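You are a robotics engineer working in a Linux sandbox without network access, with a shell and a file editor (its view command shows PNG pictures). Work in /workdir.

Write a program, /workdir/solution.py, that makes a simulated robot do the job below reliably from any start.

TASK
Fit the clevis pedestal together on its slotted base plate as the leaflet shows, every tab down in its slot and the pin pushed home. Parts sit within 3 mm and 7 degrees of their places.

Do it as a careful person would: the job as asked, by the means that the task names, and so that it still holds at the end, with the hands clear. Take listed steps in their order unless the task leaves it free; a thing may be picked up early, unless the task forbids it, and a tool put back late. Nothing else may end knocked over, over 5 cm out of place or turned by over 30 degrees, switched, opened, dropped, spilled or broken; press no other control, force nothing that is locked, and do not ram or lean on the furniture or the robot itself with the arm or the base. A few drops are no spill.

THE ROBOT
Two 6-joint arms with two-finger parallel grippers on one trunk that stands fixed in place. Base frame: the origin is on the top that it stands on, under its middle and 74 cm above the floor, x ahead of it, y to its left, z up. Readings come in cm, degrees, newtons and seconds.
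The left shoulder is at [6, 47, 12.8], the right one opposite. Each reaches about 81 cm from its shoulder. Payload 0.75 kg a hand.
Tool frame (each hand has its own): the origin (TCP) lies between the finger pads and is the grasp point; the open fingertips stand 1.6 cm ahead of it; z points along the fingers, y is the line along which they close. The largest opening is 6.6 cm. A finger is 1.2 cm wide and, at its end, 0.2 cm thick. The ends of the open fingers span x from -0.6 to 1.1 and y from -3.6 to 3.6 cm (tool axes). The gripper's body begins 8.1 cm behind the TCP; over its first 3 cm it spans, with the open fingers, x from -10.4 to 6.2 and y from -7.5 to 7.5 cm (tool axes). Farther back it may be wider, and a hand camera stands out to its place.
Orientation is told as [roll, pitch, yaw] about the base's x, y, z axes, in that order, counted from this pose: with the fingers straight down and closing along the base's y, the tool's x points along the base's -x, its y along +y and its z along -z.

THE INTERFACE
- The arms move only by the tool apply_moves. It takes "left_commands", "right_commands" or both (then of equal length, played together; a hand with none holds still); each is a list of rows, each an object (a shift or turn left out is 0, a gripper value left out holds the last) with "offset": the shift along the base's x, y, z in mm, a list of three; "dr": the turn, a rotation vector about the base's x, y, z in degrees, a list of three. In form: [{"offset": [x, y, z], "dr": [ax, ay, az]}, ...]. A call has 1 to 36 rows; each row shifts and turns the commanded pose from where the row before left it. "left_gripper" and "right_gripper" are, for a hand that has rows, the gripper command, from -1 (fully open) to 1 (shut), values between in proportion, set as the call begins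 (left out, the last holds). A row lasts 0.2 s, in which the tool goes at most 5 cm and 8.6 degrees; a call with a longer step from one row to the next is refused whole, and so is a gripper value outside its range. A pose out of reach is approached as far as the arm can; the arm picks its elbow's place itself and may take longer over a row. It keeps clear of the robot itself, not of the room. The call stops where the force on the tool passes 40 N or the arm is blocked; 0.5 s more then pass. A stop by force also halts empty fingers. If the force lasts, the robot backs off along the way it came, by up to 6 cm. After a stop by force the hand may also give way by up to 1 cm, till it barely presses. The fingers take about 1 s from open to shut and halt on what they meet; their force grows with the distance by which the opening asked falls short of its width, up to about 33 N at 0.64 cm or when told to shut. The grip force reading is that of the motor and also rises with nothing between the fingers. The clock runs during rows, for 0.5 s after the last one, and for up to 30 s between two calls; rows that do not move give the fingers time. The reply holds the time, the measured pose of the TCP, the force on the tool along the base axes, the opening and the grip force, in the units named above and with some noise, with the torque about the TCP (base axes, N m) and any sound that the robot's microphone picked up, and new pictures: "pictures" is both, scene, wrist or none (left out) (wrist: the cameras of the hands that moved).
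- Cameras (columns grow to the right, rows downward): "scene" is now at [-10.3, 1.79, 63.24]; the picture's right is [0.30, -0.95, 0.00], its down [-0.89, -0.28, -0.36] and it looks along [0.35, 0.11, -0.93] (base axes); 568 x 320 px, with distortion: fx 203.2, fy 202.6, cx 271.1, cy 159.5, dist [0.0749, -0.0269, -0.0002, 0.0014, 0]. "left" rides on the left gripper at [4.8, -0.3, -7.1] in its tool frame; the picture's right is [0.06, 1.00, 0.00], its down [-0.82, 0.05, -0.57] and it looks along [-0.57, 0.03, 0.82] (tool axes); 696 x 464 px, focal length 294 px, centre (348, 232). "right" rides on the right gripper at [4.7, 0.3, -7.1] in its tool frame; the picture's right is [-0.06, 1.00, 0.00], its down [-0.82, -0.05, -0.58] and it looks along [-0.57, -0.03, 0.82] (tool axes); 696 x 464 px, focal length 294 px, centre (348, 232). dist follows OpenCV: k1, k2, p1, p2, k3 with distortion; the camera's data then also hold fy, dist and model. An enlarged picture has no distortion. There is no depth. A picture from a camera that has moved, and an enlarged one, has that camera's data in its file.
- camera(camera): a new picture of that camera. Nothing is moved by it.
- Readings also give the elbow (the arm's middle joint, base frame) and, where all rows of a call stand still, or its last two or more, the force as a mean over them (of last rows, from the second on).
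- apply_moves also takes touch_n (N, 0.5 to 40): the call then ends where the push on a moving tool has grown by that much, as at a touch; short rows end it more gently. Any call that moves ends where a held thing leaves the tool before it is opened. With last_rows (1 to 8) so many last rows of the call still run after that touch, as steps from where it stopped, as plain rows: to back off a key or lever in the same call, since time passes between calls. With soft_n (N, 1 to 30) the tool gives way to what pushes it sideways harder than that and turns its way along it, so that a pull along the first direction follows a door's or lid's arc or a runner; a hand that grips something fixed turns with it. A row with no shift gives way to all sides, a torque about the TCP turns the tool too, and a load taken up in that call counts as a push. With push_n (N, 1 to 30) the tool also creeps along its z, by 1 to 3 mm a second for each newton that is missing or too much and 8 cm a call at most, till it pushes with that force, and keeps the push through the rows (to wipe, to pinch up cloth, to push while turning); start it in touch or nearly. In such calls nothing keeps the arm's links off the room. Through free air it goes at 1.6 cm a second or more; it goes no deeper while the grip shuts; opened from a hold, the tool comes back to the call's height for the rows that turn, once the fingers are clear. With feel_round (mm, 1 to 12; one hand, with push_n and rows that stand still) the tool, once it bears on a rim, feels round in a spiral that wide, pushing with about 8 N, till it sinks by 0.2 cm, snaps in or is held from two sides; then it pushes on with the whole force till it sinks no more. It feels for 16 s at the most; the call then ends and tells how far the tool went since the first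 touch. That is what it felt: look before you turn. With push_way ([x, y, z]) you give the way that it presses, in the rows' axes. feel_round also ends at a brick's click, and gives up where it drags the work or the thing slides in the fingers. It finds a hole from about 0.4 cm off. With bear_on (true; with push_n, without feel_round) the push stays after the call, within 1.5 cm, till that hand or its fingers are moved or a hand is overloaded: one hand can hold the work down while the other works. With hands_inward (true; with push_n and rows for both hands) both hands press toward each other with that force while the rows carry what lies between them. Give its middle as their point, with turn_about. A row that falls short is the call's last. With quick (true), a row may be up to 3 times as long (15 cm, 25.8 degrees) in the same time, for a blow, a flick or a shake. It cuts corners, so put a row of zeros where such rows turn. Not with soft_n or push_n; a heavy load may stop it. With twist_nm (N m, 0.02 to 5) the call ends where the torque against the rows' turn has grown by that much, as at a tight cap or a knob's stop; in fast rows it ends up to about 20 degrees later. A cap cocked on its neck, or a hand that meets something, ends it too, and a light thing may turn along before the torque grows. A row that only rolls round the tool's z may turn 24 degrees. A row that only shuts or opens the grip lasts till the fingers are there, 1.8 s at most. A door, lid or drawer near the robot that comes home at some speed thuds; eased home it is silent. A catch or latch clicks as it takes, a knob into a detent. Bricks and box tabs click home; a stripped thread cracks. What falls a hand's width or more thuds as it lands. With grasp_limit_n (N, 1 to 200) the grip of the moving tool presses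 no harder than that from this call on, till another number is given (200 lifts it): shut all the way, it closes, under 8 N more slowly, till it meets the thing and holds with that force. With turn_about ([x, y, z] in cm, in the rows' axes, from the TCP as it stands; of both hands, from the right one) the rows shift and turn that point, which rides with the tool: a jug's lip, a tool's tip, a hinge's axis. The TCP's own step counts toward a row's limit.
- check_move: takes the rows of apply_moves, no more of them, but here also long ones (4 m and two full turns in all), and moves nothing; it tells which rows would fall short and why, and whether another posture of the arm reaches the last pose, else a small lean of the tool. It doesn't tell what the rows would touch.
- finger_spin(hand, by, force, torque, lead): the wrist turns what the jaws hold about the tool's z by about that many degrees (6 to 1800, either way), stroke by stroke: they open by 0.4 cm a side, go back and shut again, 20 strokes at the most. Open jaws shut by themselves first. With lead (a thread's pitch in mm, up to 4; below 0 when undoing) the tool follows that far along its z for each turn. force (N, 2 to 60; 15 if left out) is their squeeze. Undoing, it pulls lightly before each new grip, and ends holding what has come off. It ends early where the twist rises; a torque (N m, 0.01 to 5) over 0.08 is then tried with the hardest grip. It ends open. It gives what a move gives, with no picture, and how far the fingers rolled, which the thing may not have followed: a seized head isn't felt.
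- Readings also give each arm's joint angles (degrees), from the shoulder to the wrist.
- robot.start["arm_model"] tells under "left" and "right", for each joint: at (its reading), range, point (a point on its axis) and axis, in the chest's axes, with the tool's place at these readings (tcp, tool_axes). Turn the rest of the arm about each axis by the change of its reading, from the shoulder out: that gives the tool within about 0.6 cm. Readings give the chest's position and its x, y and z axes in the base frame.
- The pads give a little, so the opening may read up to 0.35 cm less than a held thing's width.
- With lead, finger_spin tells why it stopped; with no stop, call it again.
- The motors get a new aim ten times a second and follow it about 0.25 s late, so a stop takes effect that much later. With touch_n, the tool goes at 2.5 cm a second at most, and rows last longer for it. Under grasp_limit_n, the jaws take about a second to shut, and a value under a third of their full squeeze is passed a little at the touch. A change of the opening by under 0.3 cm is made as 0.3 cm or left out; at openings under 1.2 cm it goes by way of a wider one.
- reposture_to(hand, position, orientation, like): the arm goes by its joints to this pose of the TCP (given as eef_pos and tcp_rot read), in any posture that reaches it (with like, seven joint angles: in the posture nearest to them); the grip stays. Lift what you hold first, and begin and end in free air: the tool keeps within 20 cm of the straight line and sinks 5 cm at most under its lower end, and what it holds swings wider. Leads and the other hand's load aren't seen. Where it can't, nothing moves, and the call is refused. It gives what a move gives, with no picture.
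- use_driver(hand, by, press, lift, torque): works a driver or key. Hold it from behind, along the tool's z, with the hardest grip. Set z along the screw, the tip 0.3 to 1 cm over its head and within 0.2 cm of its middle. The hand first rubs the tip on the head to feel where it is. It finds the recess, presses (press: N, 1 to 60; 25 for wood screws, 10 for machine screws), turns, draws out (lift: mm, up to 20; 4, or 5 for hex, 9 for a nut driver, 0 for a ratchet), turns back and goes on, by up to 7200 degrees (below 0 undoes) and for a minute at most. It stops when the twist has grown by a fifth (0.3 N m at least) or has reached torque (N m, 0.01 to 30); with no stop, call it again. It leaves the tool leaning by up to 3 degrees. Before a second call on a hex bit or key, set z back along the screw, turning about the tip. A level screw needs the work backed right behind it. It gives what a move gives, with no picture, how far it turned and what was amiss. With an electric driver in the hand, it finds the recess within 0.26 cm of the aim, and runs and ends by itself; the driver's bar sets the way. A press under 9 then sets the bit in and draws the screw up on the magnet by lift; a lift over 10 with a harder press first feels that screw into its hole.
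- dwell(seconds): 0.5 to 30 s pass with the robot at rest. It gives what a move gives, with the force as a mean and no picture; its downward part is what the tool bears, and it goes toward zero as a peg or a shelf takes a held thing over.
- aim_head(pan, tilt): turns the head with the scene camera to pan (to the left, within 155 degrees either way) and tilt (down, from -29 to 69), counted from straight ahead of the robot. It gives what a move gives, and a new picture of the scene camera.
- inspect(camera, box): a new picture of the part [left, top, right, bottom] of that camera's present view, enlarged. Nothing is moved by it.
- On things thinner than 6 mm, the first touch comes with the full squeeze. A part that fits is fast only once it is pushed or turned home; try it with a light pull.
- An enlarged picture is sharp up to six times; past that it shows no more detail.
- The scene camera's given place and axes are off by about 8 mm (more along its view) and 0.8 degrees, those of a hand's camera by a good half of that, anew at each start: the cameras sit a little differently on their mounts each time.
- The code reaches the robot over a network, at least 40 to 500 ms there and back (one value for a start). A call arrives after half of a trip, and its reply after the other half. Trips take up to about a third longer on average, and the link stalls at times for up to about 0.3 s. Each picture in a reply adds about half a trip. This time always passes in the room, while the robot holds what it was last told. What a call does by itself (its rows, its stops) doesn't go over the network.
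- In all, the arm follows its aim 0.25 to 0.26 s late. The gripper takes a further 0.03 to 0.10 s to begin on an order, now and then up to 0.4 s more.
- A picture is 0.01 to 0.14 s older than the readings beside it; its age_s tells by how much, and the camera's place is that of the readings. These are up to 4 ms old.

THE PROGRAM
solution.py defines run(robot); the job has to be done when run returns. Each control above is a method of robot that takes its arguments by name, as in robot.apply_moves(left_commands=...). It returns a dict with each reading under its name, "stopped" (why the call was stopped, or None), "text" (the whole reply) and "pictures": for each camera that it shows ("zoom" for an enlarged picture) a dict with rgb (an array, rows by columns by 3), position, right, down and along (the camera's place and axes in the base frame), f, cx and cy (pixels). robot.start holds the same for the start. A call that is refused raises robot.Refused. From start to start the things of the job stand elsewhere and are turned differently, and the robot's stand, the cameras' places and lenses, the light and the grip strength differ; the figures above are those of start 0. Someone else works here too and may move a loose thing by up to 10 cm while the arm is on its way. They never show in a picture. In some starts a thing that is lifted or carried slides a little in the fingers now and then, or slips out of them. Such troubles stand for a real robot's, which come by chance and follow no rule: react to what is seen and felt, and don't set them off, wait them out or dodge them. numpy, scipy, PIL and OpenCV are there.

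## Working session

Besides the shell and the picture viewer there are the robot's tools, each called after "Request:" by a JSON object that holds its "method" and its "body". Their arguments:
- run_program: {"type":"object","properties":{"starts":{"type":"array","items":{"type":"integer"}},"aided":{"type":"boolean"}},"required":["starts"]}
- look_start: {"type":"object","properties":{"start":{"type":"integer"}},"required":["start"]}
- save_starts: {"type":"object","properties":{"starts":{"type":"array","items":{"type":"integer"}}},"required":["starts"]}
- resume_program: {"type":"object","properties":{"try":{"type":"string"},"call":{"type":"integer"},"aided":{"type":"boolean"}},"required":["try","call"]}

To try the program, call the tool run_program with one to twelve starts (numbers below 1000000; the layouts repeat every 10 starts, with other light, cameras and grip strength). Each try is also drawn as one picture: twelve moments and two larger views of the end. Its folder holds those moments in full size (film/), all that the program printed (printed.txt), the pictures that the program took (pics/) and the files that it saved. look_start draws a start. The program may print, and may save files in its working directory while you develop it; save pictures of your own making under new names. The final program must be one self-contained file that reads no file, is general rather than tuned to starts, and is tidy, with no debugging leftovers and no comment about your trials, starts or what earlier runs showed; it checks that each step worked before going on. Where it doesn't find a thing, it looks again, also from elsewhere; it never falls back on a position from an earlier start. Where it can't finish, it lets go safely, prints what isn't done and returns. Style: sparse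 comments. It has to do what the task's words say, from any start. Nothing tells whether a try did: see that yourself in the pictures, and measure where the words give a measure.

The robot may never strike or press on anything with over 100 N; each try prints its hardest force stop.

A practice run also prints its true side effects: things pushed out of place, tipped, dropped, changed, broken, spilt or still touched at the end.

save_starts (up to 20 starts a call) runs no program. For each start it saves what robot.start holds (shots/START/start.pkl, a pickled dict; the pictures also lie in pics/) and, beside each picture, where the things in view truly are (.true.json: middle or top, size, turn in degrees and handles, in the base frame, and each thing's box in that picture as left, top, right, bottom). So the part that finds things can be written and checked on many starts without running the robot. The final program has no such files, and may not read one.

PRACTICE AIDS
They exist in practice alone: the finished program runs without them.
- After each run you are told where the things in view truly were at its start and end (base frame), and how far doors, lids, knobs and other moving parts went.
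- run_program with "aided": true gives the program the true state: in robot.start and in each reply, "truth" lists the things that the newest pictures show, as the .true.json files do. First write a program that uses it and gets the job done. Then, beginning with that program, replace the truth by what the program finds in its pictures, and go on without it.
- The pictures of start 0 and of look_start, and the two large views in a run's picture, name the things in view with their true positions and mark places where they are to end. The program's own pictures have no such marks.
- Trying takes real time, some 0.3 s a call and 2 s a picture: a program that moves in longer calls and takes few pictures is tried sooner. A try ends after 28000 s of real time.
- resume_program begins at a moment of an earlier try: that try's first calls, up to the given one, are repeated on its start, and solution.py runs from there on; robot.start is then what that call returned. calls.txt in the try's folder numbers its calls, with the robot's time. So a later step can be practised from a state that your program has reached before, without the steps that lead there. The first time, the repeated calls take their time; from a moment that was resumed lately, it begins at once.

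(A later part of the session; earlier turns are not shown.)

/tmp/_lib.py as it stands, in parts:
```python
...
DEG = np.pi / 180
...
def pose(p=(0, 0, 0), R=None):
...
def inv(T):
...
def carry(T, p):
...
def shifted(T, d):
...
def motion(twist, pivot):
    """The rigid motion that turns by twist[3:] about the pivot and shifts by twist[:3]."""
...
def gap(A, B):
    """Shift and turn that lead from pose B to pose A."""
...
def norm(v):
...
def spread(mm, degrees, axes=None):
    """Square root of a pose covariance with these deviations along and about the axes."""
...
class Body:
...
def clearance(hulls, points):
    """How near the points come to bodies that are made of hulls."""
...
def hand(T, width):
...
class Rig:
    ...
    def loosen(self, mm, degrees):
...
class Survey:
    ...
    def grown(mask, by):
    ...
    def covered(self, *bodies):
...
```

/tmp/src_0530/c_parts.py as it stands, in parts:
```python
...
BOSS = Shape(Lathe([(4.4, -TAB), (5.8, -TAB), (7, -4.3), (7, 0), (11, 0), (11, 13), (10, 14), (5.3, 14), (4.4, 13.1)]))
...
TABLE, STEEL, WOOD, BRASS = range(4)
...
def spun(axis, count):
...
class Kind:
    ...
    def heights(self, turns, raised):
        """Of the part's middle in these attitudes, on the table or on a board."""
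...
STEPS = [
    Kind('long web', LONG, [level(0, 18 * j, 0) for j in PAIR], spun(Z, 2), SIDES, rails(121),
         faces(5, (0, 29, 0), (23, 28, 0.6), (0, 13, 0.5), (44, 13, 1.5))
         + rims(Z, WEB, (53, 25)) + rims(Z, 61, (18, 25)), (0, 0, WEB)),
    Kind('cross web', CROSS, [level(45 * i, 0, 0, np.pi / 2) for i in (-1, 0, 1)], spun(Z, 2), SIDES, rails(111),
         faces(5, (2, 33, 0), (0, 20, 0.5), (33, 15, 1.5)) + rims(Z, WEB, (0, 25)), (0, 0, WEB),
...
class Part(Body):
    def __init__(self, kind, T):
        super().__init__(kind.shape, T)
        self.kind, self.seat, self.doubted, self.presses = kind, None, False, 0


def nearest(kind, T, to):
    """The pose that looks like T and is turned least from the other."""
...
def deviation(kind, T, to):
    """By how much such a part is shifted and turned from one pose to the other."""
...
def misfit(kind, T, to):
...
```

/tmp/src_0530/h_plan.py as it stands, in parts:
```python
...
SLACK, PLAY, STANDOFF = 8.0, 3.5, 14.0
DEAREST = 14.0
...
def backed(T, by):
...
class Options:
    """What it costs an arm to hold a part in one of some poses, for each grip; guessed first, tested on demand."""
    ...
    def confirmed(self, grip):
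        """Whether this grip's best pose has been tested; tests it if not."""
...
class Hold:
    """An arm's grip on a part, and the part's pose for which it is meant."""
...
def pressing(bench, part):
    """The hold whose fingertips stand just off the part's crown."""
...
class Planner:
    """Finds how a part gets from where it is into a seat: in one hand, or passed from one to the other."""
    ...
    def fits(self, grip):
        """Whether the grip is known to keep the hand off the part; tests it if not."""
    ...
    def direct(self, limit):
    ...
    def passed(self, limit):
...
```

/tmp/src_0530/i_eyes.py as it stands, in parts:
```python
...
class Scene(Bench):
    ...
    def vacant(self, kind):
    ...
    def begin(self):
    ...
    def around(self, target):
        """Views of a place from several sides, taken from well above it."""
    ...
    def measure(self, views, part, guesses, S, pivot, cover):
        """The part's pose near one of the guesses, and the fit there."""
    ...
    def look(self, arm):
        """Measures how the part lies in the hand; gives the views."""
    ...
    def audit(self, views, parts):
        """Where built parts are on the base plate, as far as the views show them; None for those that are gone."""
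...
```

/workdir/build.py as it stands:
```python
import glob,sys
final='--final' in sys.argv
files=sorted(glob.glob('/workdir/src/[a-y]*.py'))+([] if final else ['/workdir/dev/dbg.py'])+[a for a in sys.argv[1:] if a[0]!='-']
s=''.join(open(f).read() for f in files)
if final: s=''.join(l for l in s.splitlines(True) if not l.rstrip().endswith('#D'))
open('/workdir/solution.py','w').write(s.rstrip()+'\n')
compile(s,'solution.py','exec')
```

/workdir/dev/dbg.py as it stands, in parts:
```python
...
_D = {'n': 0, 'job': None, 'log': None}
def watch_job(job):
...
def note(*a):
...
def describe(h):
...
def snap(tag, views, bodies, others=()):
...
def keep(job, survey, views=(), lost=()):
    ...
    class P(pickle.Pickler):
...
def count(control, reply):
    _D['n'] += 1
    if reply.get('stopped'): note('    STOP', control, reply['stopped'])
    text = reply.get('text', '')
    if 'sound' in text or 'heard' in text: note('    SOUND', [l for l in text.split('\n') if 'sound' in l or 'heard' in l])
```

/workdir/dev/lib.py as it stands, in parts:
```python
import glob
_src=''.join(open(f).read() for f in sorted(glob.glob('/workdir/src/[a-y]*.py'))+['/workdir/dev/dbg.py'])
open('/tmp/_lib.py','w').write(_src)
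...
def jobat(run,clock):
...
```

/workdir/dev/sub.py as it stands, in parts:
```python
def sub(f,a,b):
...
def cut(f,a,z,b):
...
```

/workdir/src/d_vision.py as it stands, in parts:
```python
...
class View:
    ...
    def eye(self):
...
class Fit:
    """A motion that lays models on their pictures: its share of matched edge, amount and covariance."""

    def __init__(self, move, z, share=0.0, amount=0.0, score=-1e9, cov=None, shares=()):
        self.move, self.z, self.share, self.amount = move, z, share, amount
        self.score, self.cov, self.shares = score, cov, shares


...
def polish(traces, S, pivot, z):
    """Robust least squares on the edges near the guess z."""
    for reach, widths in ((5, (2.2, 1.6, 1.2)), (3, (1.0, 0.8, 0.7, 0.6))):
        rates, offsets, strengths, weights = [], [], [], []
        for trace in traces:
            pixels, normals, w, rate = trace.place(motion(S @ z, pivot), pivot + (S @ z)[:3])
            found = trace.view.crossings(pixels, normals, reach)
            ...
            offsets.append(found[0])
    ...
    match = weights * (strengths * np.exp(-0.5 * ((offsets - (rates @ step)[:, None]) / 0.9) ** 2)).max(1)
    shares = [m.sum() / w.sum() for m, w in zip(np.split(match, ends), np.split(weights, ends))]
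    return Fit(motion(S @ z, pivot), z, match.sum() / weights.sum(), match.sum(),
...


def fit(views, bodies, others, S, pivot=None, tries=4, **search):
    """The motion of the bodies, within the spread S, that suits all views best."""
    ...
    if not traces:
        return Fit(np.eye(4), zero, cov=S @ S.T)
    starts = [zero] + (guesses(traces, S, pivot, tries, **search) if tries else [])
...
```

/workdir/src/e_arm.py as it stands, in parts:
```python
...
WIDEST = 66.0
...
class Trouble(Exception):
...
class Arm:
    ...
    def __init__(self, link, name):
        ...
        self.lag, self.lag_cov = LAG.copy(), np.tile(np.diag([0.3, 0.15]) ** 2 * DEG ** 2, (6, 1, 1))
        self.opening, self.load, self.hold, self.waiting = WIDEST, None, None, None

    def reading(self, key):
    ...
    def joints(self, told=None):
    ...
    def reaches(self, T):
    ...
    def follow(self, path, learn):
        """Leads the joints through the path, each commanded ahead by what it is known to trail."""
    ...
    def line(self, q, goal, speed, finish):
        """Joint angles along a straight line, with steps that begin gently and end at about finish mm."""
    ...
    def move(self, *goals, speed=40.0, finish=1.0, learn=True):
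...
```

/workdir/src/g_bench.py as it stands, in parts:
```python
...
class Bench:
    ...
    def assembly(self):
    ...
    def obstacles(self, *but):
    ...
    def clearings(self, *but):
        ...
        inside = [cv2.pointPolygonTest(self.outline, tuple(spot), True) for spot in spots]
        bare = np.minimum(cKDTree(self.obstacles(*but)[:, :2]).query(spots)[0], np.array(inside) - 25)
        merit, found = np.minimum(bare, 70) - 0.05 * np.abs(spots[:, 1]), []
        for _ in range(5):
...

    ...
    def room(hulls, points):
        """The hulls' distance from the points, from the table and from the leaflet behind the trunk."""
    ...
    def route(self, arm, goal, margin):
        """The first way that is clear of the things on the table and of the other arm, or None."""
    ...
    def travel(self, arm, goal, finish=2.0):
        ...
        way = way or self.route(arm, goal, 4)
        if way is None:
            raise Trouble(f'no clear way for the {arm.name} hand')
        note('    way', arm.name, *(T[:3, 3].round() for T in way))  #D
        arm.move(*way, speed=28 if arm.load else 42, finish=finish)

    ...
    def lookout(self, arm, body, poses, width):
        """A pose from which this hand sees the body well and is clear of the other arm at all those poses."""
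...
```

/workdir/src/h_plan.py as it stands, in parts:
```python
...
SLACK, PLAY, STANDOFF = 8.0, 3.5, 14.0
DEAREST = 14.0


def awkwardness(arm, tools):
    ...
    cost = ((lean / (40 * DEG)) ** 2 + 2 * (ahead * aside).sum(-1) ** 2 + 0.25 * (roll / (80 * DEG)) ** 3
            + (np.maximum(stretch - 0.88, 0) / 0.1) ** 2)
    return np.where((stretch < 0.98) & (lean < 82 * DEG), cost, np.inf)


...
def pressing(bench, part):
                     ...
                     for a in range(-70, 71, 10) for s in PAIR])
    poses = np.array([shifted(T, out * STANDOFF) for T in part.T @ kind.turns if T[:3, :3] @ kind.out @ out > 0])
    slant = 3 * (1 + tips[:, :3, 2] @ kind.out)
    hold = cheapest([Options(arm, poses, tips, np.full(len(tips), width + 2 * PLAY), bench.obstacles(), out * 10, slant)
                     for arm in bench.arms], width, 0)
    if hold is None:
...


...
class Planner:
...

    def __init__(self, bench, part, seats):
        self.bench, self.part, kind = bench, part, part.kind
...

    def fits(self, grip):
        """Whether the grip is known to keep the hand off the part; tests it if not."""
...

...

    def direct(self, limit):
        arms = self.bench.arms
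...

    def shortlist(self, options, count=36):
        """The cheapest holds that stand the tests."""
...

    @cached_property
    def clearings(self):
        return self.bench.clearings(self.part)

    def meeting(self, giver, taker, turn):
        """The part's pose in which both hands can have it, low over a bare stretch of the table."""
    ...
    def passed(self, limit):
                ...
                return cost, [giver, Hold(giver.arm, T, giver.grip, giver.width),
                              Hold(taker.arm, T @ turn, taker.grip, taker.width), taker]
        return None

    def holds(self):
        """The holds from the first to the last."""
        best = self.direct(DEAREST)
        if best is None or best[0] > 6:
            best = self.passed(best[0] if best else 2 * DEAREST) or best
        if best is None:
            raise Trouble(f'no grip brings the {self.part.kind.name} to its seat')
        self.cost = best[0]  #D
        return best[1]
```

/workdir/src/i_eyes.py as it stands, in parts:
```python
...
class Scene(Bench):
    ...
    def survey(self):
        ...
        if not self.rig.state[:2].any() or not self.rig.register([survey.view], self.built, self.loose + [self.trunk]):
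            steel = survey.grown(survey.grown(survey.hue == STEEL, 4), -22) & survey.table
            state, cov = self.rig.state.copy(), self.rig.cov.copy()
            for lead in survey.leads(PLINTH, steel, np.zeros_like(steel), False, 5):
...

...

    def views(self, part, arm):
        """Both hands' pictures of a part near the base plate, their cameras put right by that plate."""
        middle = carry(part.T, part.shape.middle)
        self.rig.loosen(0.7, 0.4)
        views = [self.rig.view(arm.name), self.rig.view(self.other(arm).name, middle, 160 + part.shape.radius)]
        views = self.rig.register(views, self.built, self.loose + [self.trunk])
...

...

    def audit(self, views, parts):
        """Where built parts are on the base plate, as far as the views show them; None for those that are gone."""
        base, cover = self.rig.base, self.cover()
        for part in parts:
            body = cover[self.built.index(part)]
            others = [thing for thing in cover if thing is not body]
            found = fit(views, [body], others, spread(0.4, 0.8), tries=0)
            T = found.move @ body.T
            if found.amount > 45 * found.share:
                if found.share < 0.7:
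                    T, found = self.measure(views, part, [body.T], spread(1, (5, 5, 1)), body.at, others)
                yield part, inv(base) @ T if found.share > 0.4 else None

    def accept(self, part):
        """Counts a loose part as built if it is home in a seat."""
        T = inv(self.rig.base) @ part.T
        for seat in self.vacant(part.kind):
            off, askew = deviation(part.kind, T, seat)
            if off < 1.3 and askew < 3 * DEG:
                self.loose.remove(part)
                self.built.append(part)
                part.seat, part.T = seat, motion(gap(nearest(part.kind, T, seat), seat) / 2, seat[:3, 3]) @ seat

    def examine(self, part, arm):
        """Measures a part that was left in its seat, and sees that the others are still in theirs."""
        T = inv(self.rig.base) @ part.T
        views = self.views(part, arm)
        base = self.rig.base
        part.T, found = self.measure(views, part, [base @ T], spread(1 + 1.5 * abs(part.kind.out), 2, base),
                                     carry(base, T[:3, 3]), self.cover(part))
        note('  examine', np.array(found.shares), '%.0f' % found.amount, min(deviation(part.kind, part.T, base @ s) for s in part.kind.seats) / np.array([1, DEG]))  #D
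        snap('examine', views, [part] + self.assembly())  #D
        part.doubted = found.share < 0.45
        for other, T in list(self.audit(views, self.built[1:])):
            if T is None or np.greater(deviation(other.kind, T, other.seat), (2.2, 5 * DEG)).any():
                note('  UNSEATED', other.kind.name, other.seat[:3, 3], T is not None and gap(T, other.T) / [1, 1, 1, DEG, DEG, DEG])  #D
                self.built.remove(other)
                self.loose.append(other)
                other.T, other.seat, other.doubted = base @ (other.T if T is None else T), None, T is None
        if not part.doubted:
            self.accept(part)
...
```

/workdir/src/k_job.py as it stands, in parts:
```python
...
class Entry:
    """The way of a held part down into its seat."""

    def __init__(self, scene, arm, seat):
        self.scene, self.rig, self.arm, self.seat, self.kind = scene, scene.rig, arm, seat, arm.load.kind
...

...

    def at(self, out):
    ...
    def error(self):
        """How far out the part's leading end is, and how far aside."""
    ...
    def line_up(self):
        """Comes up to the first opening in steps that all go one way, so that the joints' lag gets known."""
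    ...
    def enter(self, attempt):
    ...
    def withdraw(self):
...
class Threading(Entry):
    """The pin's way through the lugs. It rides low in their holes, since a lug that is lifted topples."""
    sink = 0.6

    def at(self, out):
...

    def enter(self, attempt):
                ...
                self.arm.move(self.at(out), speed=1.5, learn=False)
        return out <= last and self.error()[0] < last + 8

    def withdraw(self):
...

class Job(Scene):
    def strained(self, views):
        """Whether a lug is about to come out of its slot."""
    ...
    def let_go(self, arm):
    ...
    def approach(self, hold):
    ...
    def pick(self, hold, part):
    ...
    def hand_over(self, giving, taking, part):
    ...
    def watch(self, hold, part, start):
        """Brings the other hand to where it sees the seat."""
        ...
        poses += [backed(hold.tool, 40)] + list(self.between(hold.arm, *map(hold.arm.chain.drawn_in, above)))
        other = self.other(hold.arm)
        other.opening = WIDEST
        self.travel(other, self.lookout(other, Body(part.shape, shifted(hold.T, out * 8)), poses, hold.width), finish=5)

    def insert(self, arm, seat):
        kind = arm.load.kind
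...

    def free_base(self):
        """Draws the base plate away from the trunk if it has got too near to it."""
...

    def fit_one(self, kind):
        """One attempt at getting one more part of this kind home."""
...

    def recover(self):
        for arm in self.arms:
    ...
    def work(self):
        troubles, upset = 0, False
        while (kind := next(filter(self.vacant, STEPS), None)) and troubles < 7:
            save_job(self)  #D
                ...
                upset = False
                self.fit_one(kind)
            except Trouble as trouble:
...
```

```bash
cd /workdir && cat > /tmp/e.py <<'EOF'
exec(open('/workdir/dev/sub.py').read())
sub('e_arm.py','self.opening, self.load, self.hold, self.waiting = WIDEST, None, None, None','self.opening, self.load, self.hold, self.waiting, self.shunned = WIDEST, None, None, None, []')
sub('g_bench.py','''        bare = np.minimum(cKDTree(self.obstacles(*but)[:, :2]).query(spots)[0], np.array(inside) - 25)
''','''        bare = np.min([cKDTree(self.obstacles(*but)[:, :2]).query(spots)[0], np.array(inside) - 25,
                       np.linalg.norm(spots, axis=1) - 130], axis=0)
''')
sub('g_bench.py','''        if way is None:
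            raise Trouble(f'no clear''','''        if way is None:
            arm.shunned.append(goal)
            raise Trouble(f'no clear''')
sub('c_parts.py','self.kind, self.seat, self.doubted, self.presses = kind, None, False, 0','self.kind, self.seat, self.home, self.doubted, self.presses = kind, None, True, False, 0')
# ---- planner
sub('h_plan.py','''            + (np.maximum(stretch - 0.88, 0) / 0.1) ** 2)
''','''            + (np.maximum(stretch - 0.88, 0) / 0.1) ** 2 + (np.maximum(stretch - 0.93, 0) / 0.017) ** 2)
    for T in arm.shunned:
        cost = cost + 4 * np.exp(-(((tools - T) / [0.5, 0.5, 0.5, 90]) ** 2).sum((-2, -1)))
''')
sub('h_plan.py','''bench.obstacles(), out * 10, slant)
                     for arm in bench.arms], width, 0)''','''bench.obstacles(), out * 10, slant)
                     for arm in bench.arms if not arm.load], width, 0)''')
sub('h_plan.py','''for T in part.T @ kind.turns if T[:3, :3] @ kind.out @ out > 0])''','''for T in bench.rig.base @ part.T @ kind.turns
                      if T[:3, :3] @ kind.out @ out > 0])''')
cut('h_plan.py','    def __init__(self, bench, part, seats)','    def fits','''    def __init__(self, bench, part):
        self.bench, self.part, kind = bench, part, part.kind
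        self.points, self.clearings = bench.obstacles(part), bench.clearings(part)
        self.grips, self.widths, self.costs = kind.grips, kind.widths, kind.costs.copy()
        holder = bench.holder(part)
        if holder:
            self.grips = np.concatenate([self.grips, inv(holder.hold)[None]])
            self.widths, self.costs = np.r_[self.widths, holder.width], np.r_[self.costs, 0]
        self.fitting = {len(kind.grips)}
        self.starts = self.options(part.T @ kind.turns, SLACK)
        for arm, start in self.starts.items():
            if holder or arm.load:
                start.cost[:], start.tested[:] = np.inf, True
                start.cost[0, -1] = 0 if arm is holder else np.inf

    def options(self, poses, slack, away=40 * Z, extra=lambda arm: 0):
        return {arm: Options(arm, poses, self.grips, self.widths + 2 * slack, self.points, away, extra(arm))
                for arm in self.bench.arms}

    @cached_property
    def ends(self):
        base, kind = self.bench.rig.base, self.part.kind
        goals = np.concatenate([base @ shifted(seat, kind.out * kind.short) @ kind.turns
                                for seat in self.bench.vacant(kind)])
        return self.options(goals, PLAY, base[:3, :3] @ kind.out * (kind.gates[0] + 25),
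                            lambda arm: np.linalg.norm(goals[:, :3, 3] - arm.chain.shoulder, axis=1)[:, None] / 500)

''')
cut('h_plan.py','    def direct(self','    def shortlist','''    def direct(self, starts, ends):
        """The cost and the holds of the best way in one hand."""
        arms = self.bench.arms
        while True:
            total = np.array([starts[arm].cost.min(0) + ends[arm].cost.min(0) + self.costs for arm in arms])
            if total.min() > DEAREST:
                return NO_WAY
            k, grip = np.unravel_index(total.argmin(), total.shape)
            start, end = starts[arms[k]], ends[arms[k]]
            if self.fits(grip) and start.confirmed(grip) and end.confirmed(grip):
                return total.min(), [self.hold(start, grip), self.hold(end, grip)]

    def set_down(self, spots, rests):
        turns = np.array([spin @ R for R in rests for spin in spun(Z, 24)])
        poses = [pose((*spot, z), R) @ pose(-self.part.shape.middle)
                 for spot in spots for R, z in zip(turns, self.part.kind.heights(turns, False))]
        return self.direct(self.starts, self.options(np.array(poses), SLACK))

    def relayed(self):
        """By way of a bare place on the table, for a part that stands firmly; the holds end there."""
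        for spot in self.clearings if self.part.shape is BOSS else ():
            cost, holds = self.set_down([spot], self.part.kind.rests[:1])
            if holds:
                yield cost + 2.5 + self.direct(self.options(holds[1].T @ self.part.kind.turns, SLACK), self.ends)[0], holds

''')
sub('h_plan.py','''    @cached_property
    def clearings(self):
        return self.bench.clearings(self.part)

''','')
sub('h_plan.py','DEAREST = 14.0\n','DEAREST = 14.0\nNO_WAY = 2 * DEAREST, []\n')
cut('h_plan.py','''taker.grip, taker.width), taker]
        return None''',None,'''taker.grip, taker.width), taker]
        return NO_WAY

    def holds(self):
        """The holds from the first to the last, and whether they end at a seat."""
        (cost, holds), seated = self.direct(self.starts, self.ends), True
        for other in self.relayed() if cost > 5 else ():
            if other[0] < cost:
                (cost, holds), seated = other, False
        if cost > 6 and (other := self.passed(cost))[1]:
            (cost, holds), seated = other, True
        self.cost = cost  #D
        return (holds, seated) if holds else (self.aside(), False)

    def aside(self):
        """The holds that leave the part on a bare stretch of the table."""
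        holds = self.set_down(self.clearings, self.part.kind.rests)[1]
        if not holds:
            raise Trouble(f'no grip suits the {self.part.kind.name}')
        return holds


''')
# ---- eyes
sub('i_eyes.py','''            steel = survey.grown(survey.grown(survey.hue == STEEL, 4), -22) & survey.table
''','''            steel = survey.grown(survey.grown(survey.hue == STEEL, 4), -22) & survey.table & ~survey.covered(self.trunk)
''')
cut('i_eyes.py','    def audit(self',None,'''    def audit(self, views, parts):
        """Where built parts are on the base plate, as far as the views show them; None for those that are gone."""
        base, cover = self.rig.base, self.cover()
        for part in parts:
            body = cover[self.built.index(part)]
            others = [thing for thing in cover if thing is not body]
            found = fit(views, [body], others, spread(0.4, 0.8), tries=0)
            T = found.move @ body.T
            if found.extent > (45 if part.home else 15):
                if found.share < 0.7 or not part.home or part.kind.short:
                    S = spread(1 + 1.5 * abs(part.kind.out), (4, 4, 2), base)
                    T, found = self.measure(views, part, [body.T], S, body.at, others)
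                yield part, inv(base) @ T if found.share > 0.42 else None

    @staticmethod
    def entered(kind, T, seat):
        out = (T - seat)[:3, 3] @ kind.out
        off, askew = deviation(kind, T, shifted(seat, kind.out * out))
        return off < 4.5 and askew < 11 * DEG and -5 < out < np.median(kind.gates) - 1.5

    def lodge(self, part, seat):
        """Counts a loose part as built, though not as home until that is seen."""
        self.loose.remove(part)
        self.built.append(part)
        part.T = nearest(part.kind, inv(self.rig.base) @ part.T, seat)
        part.seat, part.home, part.presses = seat, False, 0

    def dislodge(self, part):
        self.built.remove(part)
        self.loose.append(part)
        part.T, part.seat = self.rig.base @ part.T, None

    def review(self, views):
        """Sees which of the built parts are home, and which are not in their seats at all."""
        for part, T in list(self.audit(views, self.built[1:])):
            part.doubted, T = T is None, part.T if T is None else T
            if not part.home or part.doubted or deviation(part.kind, T, part.seat)[0] > 1.2:  #D
                note('  review', part.kind.name, part.doubted, gap(T, part.seat) / [1, 1, 1, DEG, DEG, DEG])  #D
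            limits = (2.2, 5 * DEG) if part.home or part.presses > 2 else (1.3, 3 * DEG)
            part.home = np.less(deviation(part.kind, T, part.seat), limits).all()
            part.T = motion(gap(T, part.seat) / 2, part.seat[:3, 3]) @ part.seat if part.home else T
            if part.doubted or not self.entered(part.kind, T, part.seat):
                note('  UNSEATED', part.kind.name)  #D
                self.dislodge(part)
        snap('review', views[:2], self.assembly()[::-1])  #D
        if any(part.doubted for part in self.loose):
            raise Trouble('a part did not stay in its seat')


''')
cut('i_eyes.py','    def views(self','        self.rig.loosen(0.7','''    def views(self, body, arm):
        """Both hands' pictures of a body near the base plate, their cameras put right by that plate."""
        middle = carry(body.T, body.shape.middle)
''')
sub('i_eyes.py','160 + part.shape.radius','160 + body.shape.radius')
sub('d_vision.py','''    """A motion that lays models on their pictures: its share of matched edge, amount and covariance."""

    def __init__(self, move, z, share=0.0, amount=0.0, score=-1e9, cov=None, shares=()):
        self.move, self.z, self.share, self.amount = move, z, share, amount
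        self.score, self.cov, self.shares = score, cov, shares
''','''    """A motion that lays models on their pictures, with the amount of edge that it matches out of their extent."""

    def __init__(self, move, z, cov, amounts=(), extents=()):
        self.move, self.cov, self.amount, self.extent = move, cov, sum(amounts), sum(extents)
        self.share, self.shares = self.amount / (self.extent + 1e-9), np.divide(amounts, extents)
        self.score = self.amount - 0.7 * z @ z
        self.z = z  #D
''')
cut('d_vision.py','    shares = [m.sum()','\n\ndef fit','''    amounts, extents = ([part.sum() for part in np.split(values, ends)] for values in (match, weights))
    return Fit(motion(S @ z, pivot), z, S @ np.linalg.inv(info) @ S.T, amounts, extents)
''')
sub('d_vision.py','return Fit(np.eye(4), zero, cov=S @ S.T)','return Fit(np.eye(4), zero, S @ S.T)')
# ---- job
sub('k_job.py','return out <= last and self.error()[0] < last + 8','return self.error()[0] < 18')
sub('k_job.py','''        other = self.other(hold.arm)
        other.opening = WIDEST
        self.travel(other, self.lookout(other, Body(part.shape, shifted(hold.T, out * 8)), poses, hold.width), finish=5)
''','''        other, body = self.other(hold.arm), Body(part.shape, shifted(hold.T, out * 8))
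        if not other.load:
            other.opening = WIDEST
            with suppress(Trouble):
                self.travel(other, self.lookout(other, body, poses, hold.width), finish=5)
''')
cut('k_job.py','    def insert(self','    def free_base','''    def insert(self, hold, part):
        arm, kind = hold.arm, part.kind
        goal = shifted(inv(self.rig.base) @ hold.T, -kind.out * kind.short)
        entry = (Threading if kind.short else Entry)(self, arm, goal)
        self.travel(arm, entry.at(kind.gates[0] + 16))
        self.watch(hold, part, arm.T)
        for attempt in range(entry.attempts):
            views = self.look(arm)
            if attempt:
                self.review(views)
            if entry.room(kind.short) < -0.5 or not arm.reaches(entry.at(kind.short)):
                raise Trouble(f'the {kind.name} has slid too far in the fingers')
            if self.due() is not kind or self.crooked():
                return
            entry.line_up()
            if entry.enter(attempt):
                self.let_go(arm)
                body = Body(part.shape, part.T)
                self.lodge(part, min(self.vacant(kind), key=lambda seat: misfit(kind, goal, seat)))
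                return self.review(self.views(body, arm))
            entry.withdraw()
        arm.shunned.append(hold.tool)
        raise Trouble(f'the {kind.name} does not go in')

    def set_down(self, hold):
        arm = hold.arm
        goal = hold.T @ inv(arm.hold)
        self.travel(arm, shifted(goal, 25 * Z))
        arm.move(shifted(goal, 8 * Z), speed=5)
        for by in range(4, -9, -3):
            arm.move(shifted(goal, by * Z), speed=2, learn=False)
            if arm.T[2, 3] - goal[2, 3] > by + 2.5:
                break
        self.let_go(arm)

    def bring(self, part):
        """Takes a part to a vacant seat, or else to a better place to take it from."""
        (first, *passing, last), seated = Planner(self, part).holds()
        note('==', part.kind.name, *(describe(h) for h in (first, *passing, last)), seated)  #D
        if not self.holder(part):
            if seated and not passing:
                self.approach(first)
                self.watch(last, part, first.tool)
            self.pick(first, part)
        if passing:
            self.hand_over(*passing, part)
        if seated:
            self.insert(last, part)
        else:
            self.set_down(last)

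    def press(self, part):
        """Pushes a built part home with the fingertips."""
        part.presses += 1
        kind, out = part.kind, self.rig.base[:3, :3] @ part.kind.out
        hold, body = pressing(self, part), Body(part.shape, self.rig.base @ part.T)
        arm, tool = hold.arm, inv(self.rig.base) @ hold.tool
        touch = next((by for by in np.arange(0, 20, 0.25)
                      if clearance(hand(shifted(hold.tool, -out * by), hold.width), body.cloud) < 0), STANDOFF)
        end = touch + max((part.T - part.seat)[:3, 3] @ kind.out, 0) + 4
        arm.opening = hold.width
        self.travel(arm, backed(hold.tool, 30))
        self.watch(Hold(arm, body.T, inv(body.T) @ hold.tool, hold.width), part, hold.tool)
        self.views(body, arm)
        for by in np.r_[0, np.arange(end, touch - 9, -1.5 if kind.short else -2.5)[::-1]]:
            arm.move(self.rig.base @ shifted(tool, -kind.out * by), speed=2 if by else 8, learn=by < touch)
            note('  press', arm.name, touch, by, gap(inv(self.rig.base) @ arm.T, tool)[:3], arm.reading('wrist_force'))  #D
            if kind.short and by > touch - 2 and self.pushed_enough(part, self.views(body, arm)):
                break
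        arm.move(self.rig.base @ tool, backed(self.rig.base @ tool, 30), speed=4, finish=4)
        arm.grip(WIDEST)
        self.review(self.views(body, arm))

    def pushed_enough(self, pin, views):
        for _, T in self.audit(views, [pin]):
            pin.T = pin.T if T is None else T
            note('    pin', gap(pin.T, pin.seat)[:3])  #D
        return (pin.T - pin.seat)[:3, 3] @ pin.kind.out < 0.6 or self.strained(views)

''')
cut('k_job.py','    def fit_one(self','    def recover','''    def due(self):
        return next(filter(self.vacant, STEPS), None)

    def crooked(self):
        return [part for part in self.built if not part.home]

    def step(self):
        """Presses a part home that is not, or else brings the next one."""
        kind, held = self.due(), [part for part in self.loose if self.holder(part)]
        if self.crooked():
            part = min(self.crooked(), key=lambda part: part.presses)
            if part.presses < 4:
                self.press(part)
            elif part is self.built[-1] and not part.kind.short:
                self.dislodge(part)
            else:
                raise Trouble(f'the {part.kind.name} does not go home')
        elif held and held[0].kind is not kind:
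            self.set_down(Planner(self, held[0]).aside()[1])
        elif parts := held or [part for part in self.loose if part.kind is kind]:
            self.bring(min(parts, key=lambda part: norm(part.at - self.rig.base[:3, 3])))
        else:
            raise Trouble(f'no {kind.name} is to be seen')

''')
sub('k_job.py','while (kind := next(filter(self.vacant, STEPS), None)) and troubles < 7:','while (self.due() or self.crooked()) and troubles < 5:')
sub('k_job.py','self.fit_one(kind)','self.step()')
sub('k_job.py','''down into its seat."""
''','''down into its seat."""
    attempts = 5
''')
sub('k_job.py','    sink = 0.6\n','    attempts, sink = 2, 0.6\n')
sub('/workdir/dev/dbg.py',"    _D['n'] += 1\n","    _D['n'] += 1\n    if reply.get('clock', 0) > _D.get('cap', 1500): raise RuntimeError('cap')\n")
EOF
python /tmp/e.py; cat > dev/x_drop.py <<'EOF'
# forced drops for gathering pictures
_run = run
def run(robot):
    mode = MODES.get(round(float(robot.start['pictures']['scene']['position'][2]), 2))
    if mode is None:
        return _run(robot)
    job = Job(robot); watch_job(job); job.begin()
    rng = np.random.default_rng(len(mode))
    for kind in [k for k in STEPS for _ in k.seats]:
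        if job.link.readings['clock'] > 1000: break
        try:
            part = min([p for p in job.loose if p.kind is kind], key=lambda p: norm(p.at - job.rig.base[:3, 3]))
            if kind.name in mode:
                job.bring(part); continue
            if kind.shape is BOSS and rng.random() < 0.3: continue
            (first, *passing, last), seated = Planner(job, part).holds()
            arm = first.arm
            job.pick(first, part)
            goal = backed(passing[0].tool, 50) if passing else shifted(last.tool, job.rig.base[:3, :3] @ kind.out * (kind.gates[0] + 16))
            way = job.route(arm, goal, 14)
            path = [arm.joints()]
            for T in way: path += arm.line(path[-1], T, 28, 6)
            n = int(np.clip(rng.uniform(0.1, 1.25), 0, 1) * len(path))
            arm.follow(path[:max(n - 1, 2)], True)
            part.T = arm.T @ arm.hold
            arm.opening = min(arm.width + 12, WIDEST)
            arm.follow(path[max(n - 2, 1):n + 3], False)
            note('DROP', kind.name, n, len(path), part.at)
            arm.load, arm.opening = None, WIDEST
            job.loose.remove(part)
            arm.move(shifted(arm.T, 40 * Z))
            survey = job.survey()
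            keep(job, survey, job.around(part.at * [1, 1, 0] + 20 * Z), [part])
        except (Trouble, ValueError, TypeError) as t:
            note('TROUBLE', t)
            for arm in job.arms:
                if arm.load: job.loose.remove(arm.load)
                arm.load, arm.opening, arm.adrift = None, WIDEST, True
EOF
python - <<'EOF' >> dev/x_drop.py
import pickle
f=lambda s: round(float(pickle.load(open(f'/workdir/shots/{s}/start.pkl','rb'))['pictures']['scene']['position'][2]),2)
print('MODES =',{f(13):[],f(14):['long web','cross web'],f(17):['long web','top plate','x']})
EOF
tail -1 dev/x_drop.py
cat > /tmp/t.py <<'EOF'
exec(open('/workdir/dev/lib.py').read())
for run,clock in (('023_start20',520),('023_start21',420),('023_start21',450),('023_start24',400),('023_start27',420),('023_start28',400),('023_start22',640),('023_start22',700),('023_start26',590),('023_start26',900),('023_start26',945),('023_start29',800)):
    job=jobat(run,clock)
    for a in job.arms: a.shunned=[]
    for p in job.built+job.loose: p.home=True
    kind=job.due(); part=min([p for p in job.loose if p.kind is kind], key=lambda part: norm(part.at - job.rig.base[:3, 3]))
    t=time.time(); P=Planner(job,part); hs,seated=P.holds(); t1=time.time()-t
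    print(run,kind.name,seated,'%.1f %.1fs'%(P.cost,t1),*map(describe,hs))
    job.travel=lambda arm,T,**k: print('   lookout',T[:3,3],T[:3,2],'%.1fs'%(time.time()-t))
    t=time.time(); job.watch(hs[-1],part,hs[0].tool if len(hs)==2 else hs[2].tool)
    t=time.time(); print('   aside',describe(P.aside()[1]),'%.1fs'%(time.time()-t))
EOF
python /tmp/t.py
```

```text
MODES = {63.24: [], 64.4: ['long web', 'cross web'], 64.1: ['long web', 'top plate', 'x']}
023_start20 end gusset True 3.7 3.3s | l tip[ 5.  0. 12.] at[ 45. 223.  40.] z[ 0. -0. -1.] face-180 | l tip[ 5.  0. 12.] at[142. -66.  34.] z[ 0.  0. -1.] face-119
   lookout [ 236.01 -142.71   95.07] [-0.52  0.46 -0.72] 0.8s
   aside | l tip[-1.  0. 14.] at[258. 130.  36.] z[ 0.  0. -1.] face-60 1.0s
023_start21 end gusset True 7.6 12.0s | l tip[-10.   0.  26.] at[ 81. 220.  47.] z[-0.71  0.   -0.71] face-0 | l tip[-10.   0.  26.] at[255. -45.  78.] z[ 0.   -0.56 -0.83] face90 | r tip[ 5.  0. 12.] at[255. -75.  64.] z[ 0.    0.56 -0.83] face90 | r tip[ 5.  0. 12.] at[ 123. -102.   34.] z[ 0.06  0.38 -0.92] face81
   lookout [102.46  43.85 199.66] [ 0.04 -0.34 -0.94] 0.6s
   aside | l tip[-5.  0. 18.] at[257. 102.  40.] z[ 0.  0. -1.] face-60 1.0s
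023_start21 end gusset True 10.1 4.4s | l tip[ 5.  0. 12.] at[ 50. 220.  40.] z[-0. -0. -1.] face180 | l tip[ 5.  0. 12.] at[ 123. -102.   34.] z[-0. -0. -1.] face-99
   lookout [ 217.19 -168.38   94.84] [-0.53  0.44 -0.72] 0.7s
   aside | l tip[ 5.  0. 12.] at[261.  94.  33.] z[ 0. -0. -1.] face-60 1.1s
023_start24 end gusset True 5.8 4.7s | l tip[ 5.  0. 12.] at[ 49. 222.  40.] z[ 0. -0. -1.] face180 | l tip[ 5.  0. 12.] at[169. -82.  34.] z[ 0.  0. -1.] face-96
   lookout [ 253.75 -155.32   95.63] [-0.49  0.49 -0.72] 0.8s
   aside | l tip[-1.  0. 14.] at[243. 145.  36.] z[ 0.  0. -1.] face-60 1.0s
023_start27 end gusset True 3.1 0.1s | l tip[ 5.  0. 13.] at[ 45. 225.  62.] z[-0.   -0.01 -1.  ] face-180 | l tip[ 5.  0. 13.] at[139. -79.  35.] z[-0. -0. -1.] face-105
   lookout [ 209.25 -206.18  105.4 ] [-0.32  0.61 -0.72] 0.6s
   aside | l tip[ 5.  0. 13.] at[246. 140.  34.] z[ 0. -0. -1.] face-60 0.7s
023_start28 end gusset True 7.2 12.3s | l tip[-10.   0.  26.] at[ 81. 220.  50.] z[-0.5  -0.   -0.87] face0 | l tip[-10.   0.  26.] at[255. 167.  77.] z[ 0.   -0.56 -0.83] face90 | r tip[-1.  0. 14.] at[255. 140.  68.] z[ 0.    0.56 -0.83] face90 | r tip[-1.  0. 14.] at[ 172. -100.   34.] z[-0.    0.61 -0.79] face90
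   lookout [ 91.11  43.88 208.67] [ 0.18 -0.29 -0.94] 0.9s
   aside | l tip[-5.  0. 18.] at[257. 147.  40.] z[ 0.  0. -1.] face-60 0.8s
023_start22 threaded boss True 2.2 1.1s | l tip[-1.  0.  5.] at[320. 189.  26.] z[ 0.16 -0.21 -0.97] face-53 | l tip[-1.  0.  5.] at[  95. -122.   27.] z[-0.14 -0.22 -0.97] face-123
   lookout [  80.54 -260.86  188.97] [ 0.03  0.34 -0.94] 0.7s
   aside | l tip[0. 0. 4.] at[256. 103.  26.] z[ 0.  0. -1.] face-60 0.3s
023_start22 threaded boss True 2.9 1.5s | l tip[2. 0. 5.] at[255. 255.  26.] z[ 0.23 -0.3  -0.92] face-52 | l tip[2. 0. 5.] at[ 189. -125.   27.] z[ 0.26 -0.28 -0.92] face-47
   lookout [ 256.41 -205.81   78.54] [-0.44  0.54 -0.72] 0.7s
   aside | l tip[0. 0. 4.] at[256. 103.  26.] z[ 0.  0. -1.] face-60 0.3s
023_start26 threaded boss True 1.7 1.5s | l tip[-1.  0.  5.] at[286. 268.  26.] z[ 0.09 -0.09 -0.99] face-45 | l tip[-1.  0.  5.] at[ 129. -104.   27.] z[-0.02 -0.13 -0.99] face-99
   lookout [ 151.38 -251.43   96.51] [-0.11  0.69 -0.72] 0.7s
   aside | l tip[0. 0. 4.] at[301.  13.  26.] z[ 0.  0. -1.] face-60 0.3s
023_start26 clevis lug True 1.5 0.1s | l tip[ 0.  0. 27.] at[118. 313.  54.] z[ 0.  0. -1.] face0 | l tip[ 0.  0. 27.] at[173. -33. 105.] z[ 0.  0. -1.] face6
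   lookout [ 179.83 -132.79  153.1 ] [-0.09  0.68 -0.72] 0.7s
   aside | l tip[ 0.  0. 27.] at[302.  28.  48.] z[ 0.  0. -1.] face-60 0.7s
023_start26 clevis pin True 3.2 1.8s | l tip[-9.  0. -5.] at[204. 313.  33.] z[ 0.02 -0.38 -0.92] face-88 | l tip[-9.  0. -5.] at[172. -51.  99.] z[ 0.04 -0.38 -0.92] face-84
   lookout [  84.38 -158.7   166.14] [ 0.39  0.57 -0.72] 0.9s
   aside | l tip[-7.  0. -5.] at[314.  82.  23.] z[ 0.  0. -1.] face-60 0.1s
023_start29 clevis pin True 1.9 0.9s | l tip[-8.  0.  5.] at[204. 315.  33.] z[ 0.   -0.26 -0.97] face-90 | l tip[-8.  0.  5.] at[170. -39.  99.] z[ 0.18 -0.31 -0.93] face-108
   lookout [ 257.38 -114.61  153.01] [-0.49  0.49 -0.72] 0.8s
   aside | l tip[-7.  0. -5.] at[334. 176.  23.] z[ 0.  0. -1.] face-45 0.1s
```

```bash
cd /workdir && sed -i '$d' dev/x_drop.py && sed -i "s/round(float(robot.start\['pictures'\]\['scene'\]\['position'\]\[2\]), 2)/str([round(float(v), 2) for v in robot.start['pictures']['scene']['position']])/" dev/x_drop.py && python - <<'EOF' >> dev/x_drop.py
import pickle
f=lambda s: str([round(float(v),2) for v in pickle.load(open(f'/workdir/shots/{s}/start.pkl','rb'))['pictures']['scene']['position']])
print('MODES =',{f(13):[],f(14):['long web','cross web'],f(17):['long web','top plate','x']})
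EOF
tail -1 dev/x_drop.py; grep -n MODES.get dev/x_drop.py; python build.py dev/x_drop.py; python -m pyflakes solution.py 2>/dev/null | head
```

```text
MODES = {'[-10.1, 0.89, 63.24]': [], '[-8.67, 0.43, 64.4]': ['long web', 'cross web'], '[-8.97, -0.23, 64.1]': ['long web', 'top plate', 'x']}
4:    mode = MODES.get(str([round(float(v), 2) for v in robot.start['pictures']['scene']['position']]))
```

```bash
cd /workdir && cat > dev/lint.py <<'EOF'
import ast,sys,builtins,re,collections
src=open('/workdir/solution.py').read(); tree=ast.parse(src)
defs=set(dir(builtins)); attrs_set=set(); 
for n in ast.walk(tree):
    if isinstance(n,(ast.FunctionDef,ast.ClassDef)): defs.add(n.name); attrs_set.add(n.name)
    elif isinstance(n,ast.alias): defs.add((n.asname or n.name).split('.')[0])
    elif isinstance(n,ast.Attribute) and isinstance(n.ctx,ast.Store): attrs_set.add(n.attr)
for n in tree.body:
    if not isinstance(n,(ast.FunctionDef,ast.ClassDef)):
        defs|={m.id for m in ast.walk(n) if isinstance(m,ast.Name) and isinstance(m.ctx,ast.Store)}
    elif isinstance(n,ast.ClassDef):
        for b in n.body:
            if isinstance(b,ast.Assign): attrs_set|={m.id for m in ast.walk(b) if isinstance(m,ast.Name)}
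fs=[n for n in tree.body if isinstance(n,ast.FunctionDef)]+[m for n in tree.body if isinstance(n,ast.ClassDef) for m in n.body if isinstance(m,ast.FunctionDef)]
for f in fs:
    st={m.id for m in ast.walk(f) if isinstance(m,ast.Name) and isinstance(m.ctx,ast.Store)}|{m.arg for m in ast.walk(f) if isinstance(m,ast.arg)}|{m.name for m in ast.walk(f) if isinstance(m,ast.ExceptHandler)}
    ld={m.id for m in ast.walk(f) if isinstance(m,ast.Name) and isinstance(m.ctx,ast.Load)}
    if ld-st-defs: print('undefined in',f.name,ld-st-defs)
    if st-ld-{'_','self',None}: print('unused in',f.name,st-ld-{'_','self',None})
for n in ast.walk(tree):
    if isinstance(n,ast.Attribute) and isinstance(n.value,ast.Name) and n.value.id in('self','arm','part','kind','hold','entry','bench','survey','other','found','view') and n.attr not in attrs_set and not hasattr(list,n.attr): print('attr?',n.lineno,n.value.id,n.attr)
words=collections.Counter(re.findall(r'\w+',src))
print('once:',[w for w in (defs|attrs_set)-set(dir(builtins)) if words[w]==1])
print('long:',[i+1 for i,l in enumerate(src.split('\n')) if len(l)>120 and not l.endswith('#D')])
EOF
python dev/lint.py
```

```text
unused in run {'seated'}
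unused in hides {'eye'}
unused in enter {'attempt'}
attr? 664 part sum
once: ['persistent_id', 'persistent_load', 'base64', 'os', 'reducer_override', 'time', 'load_job']
long: [1122, 1461, 1510, 1579, 1777, 2174, 2183, 2189, 2191, 2195, 2227, 2246, 2266]
```

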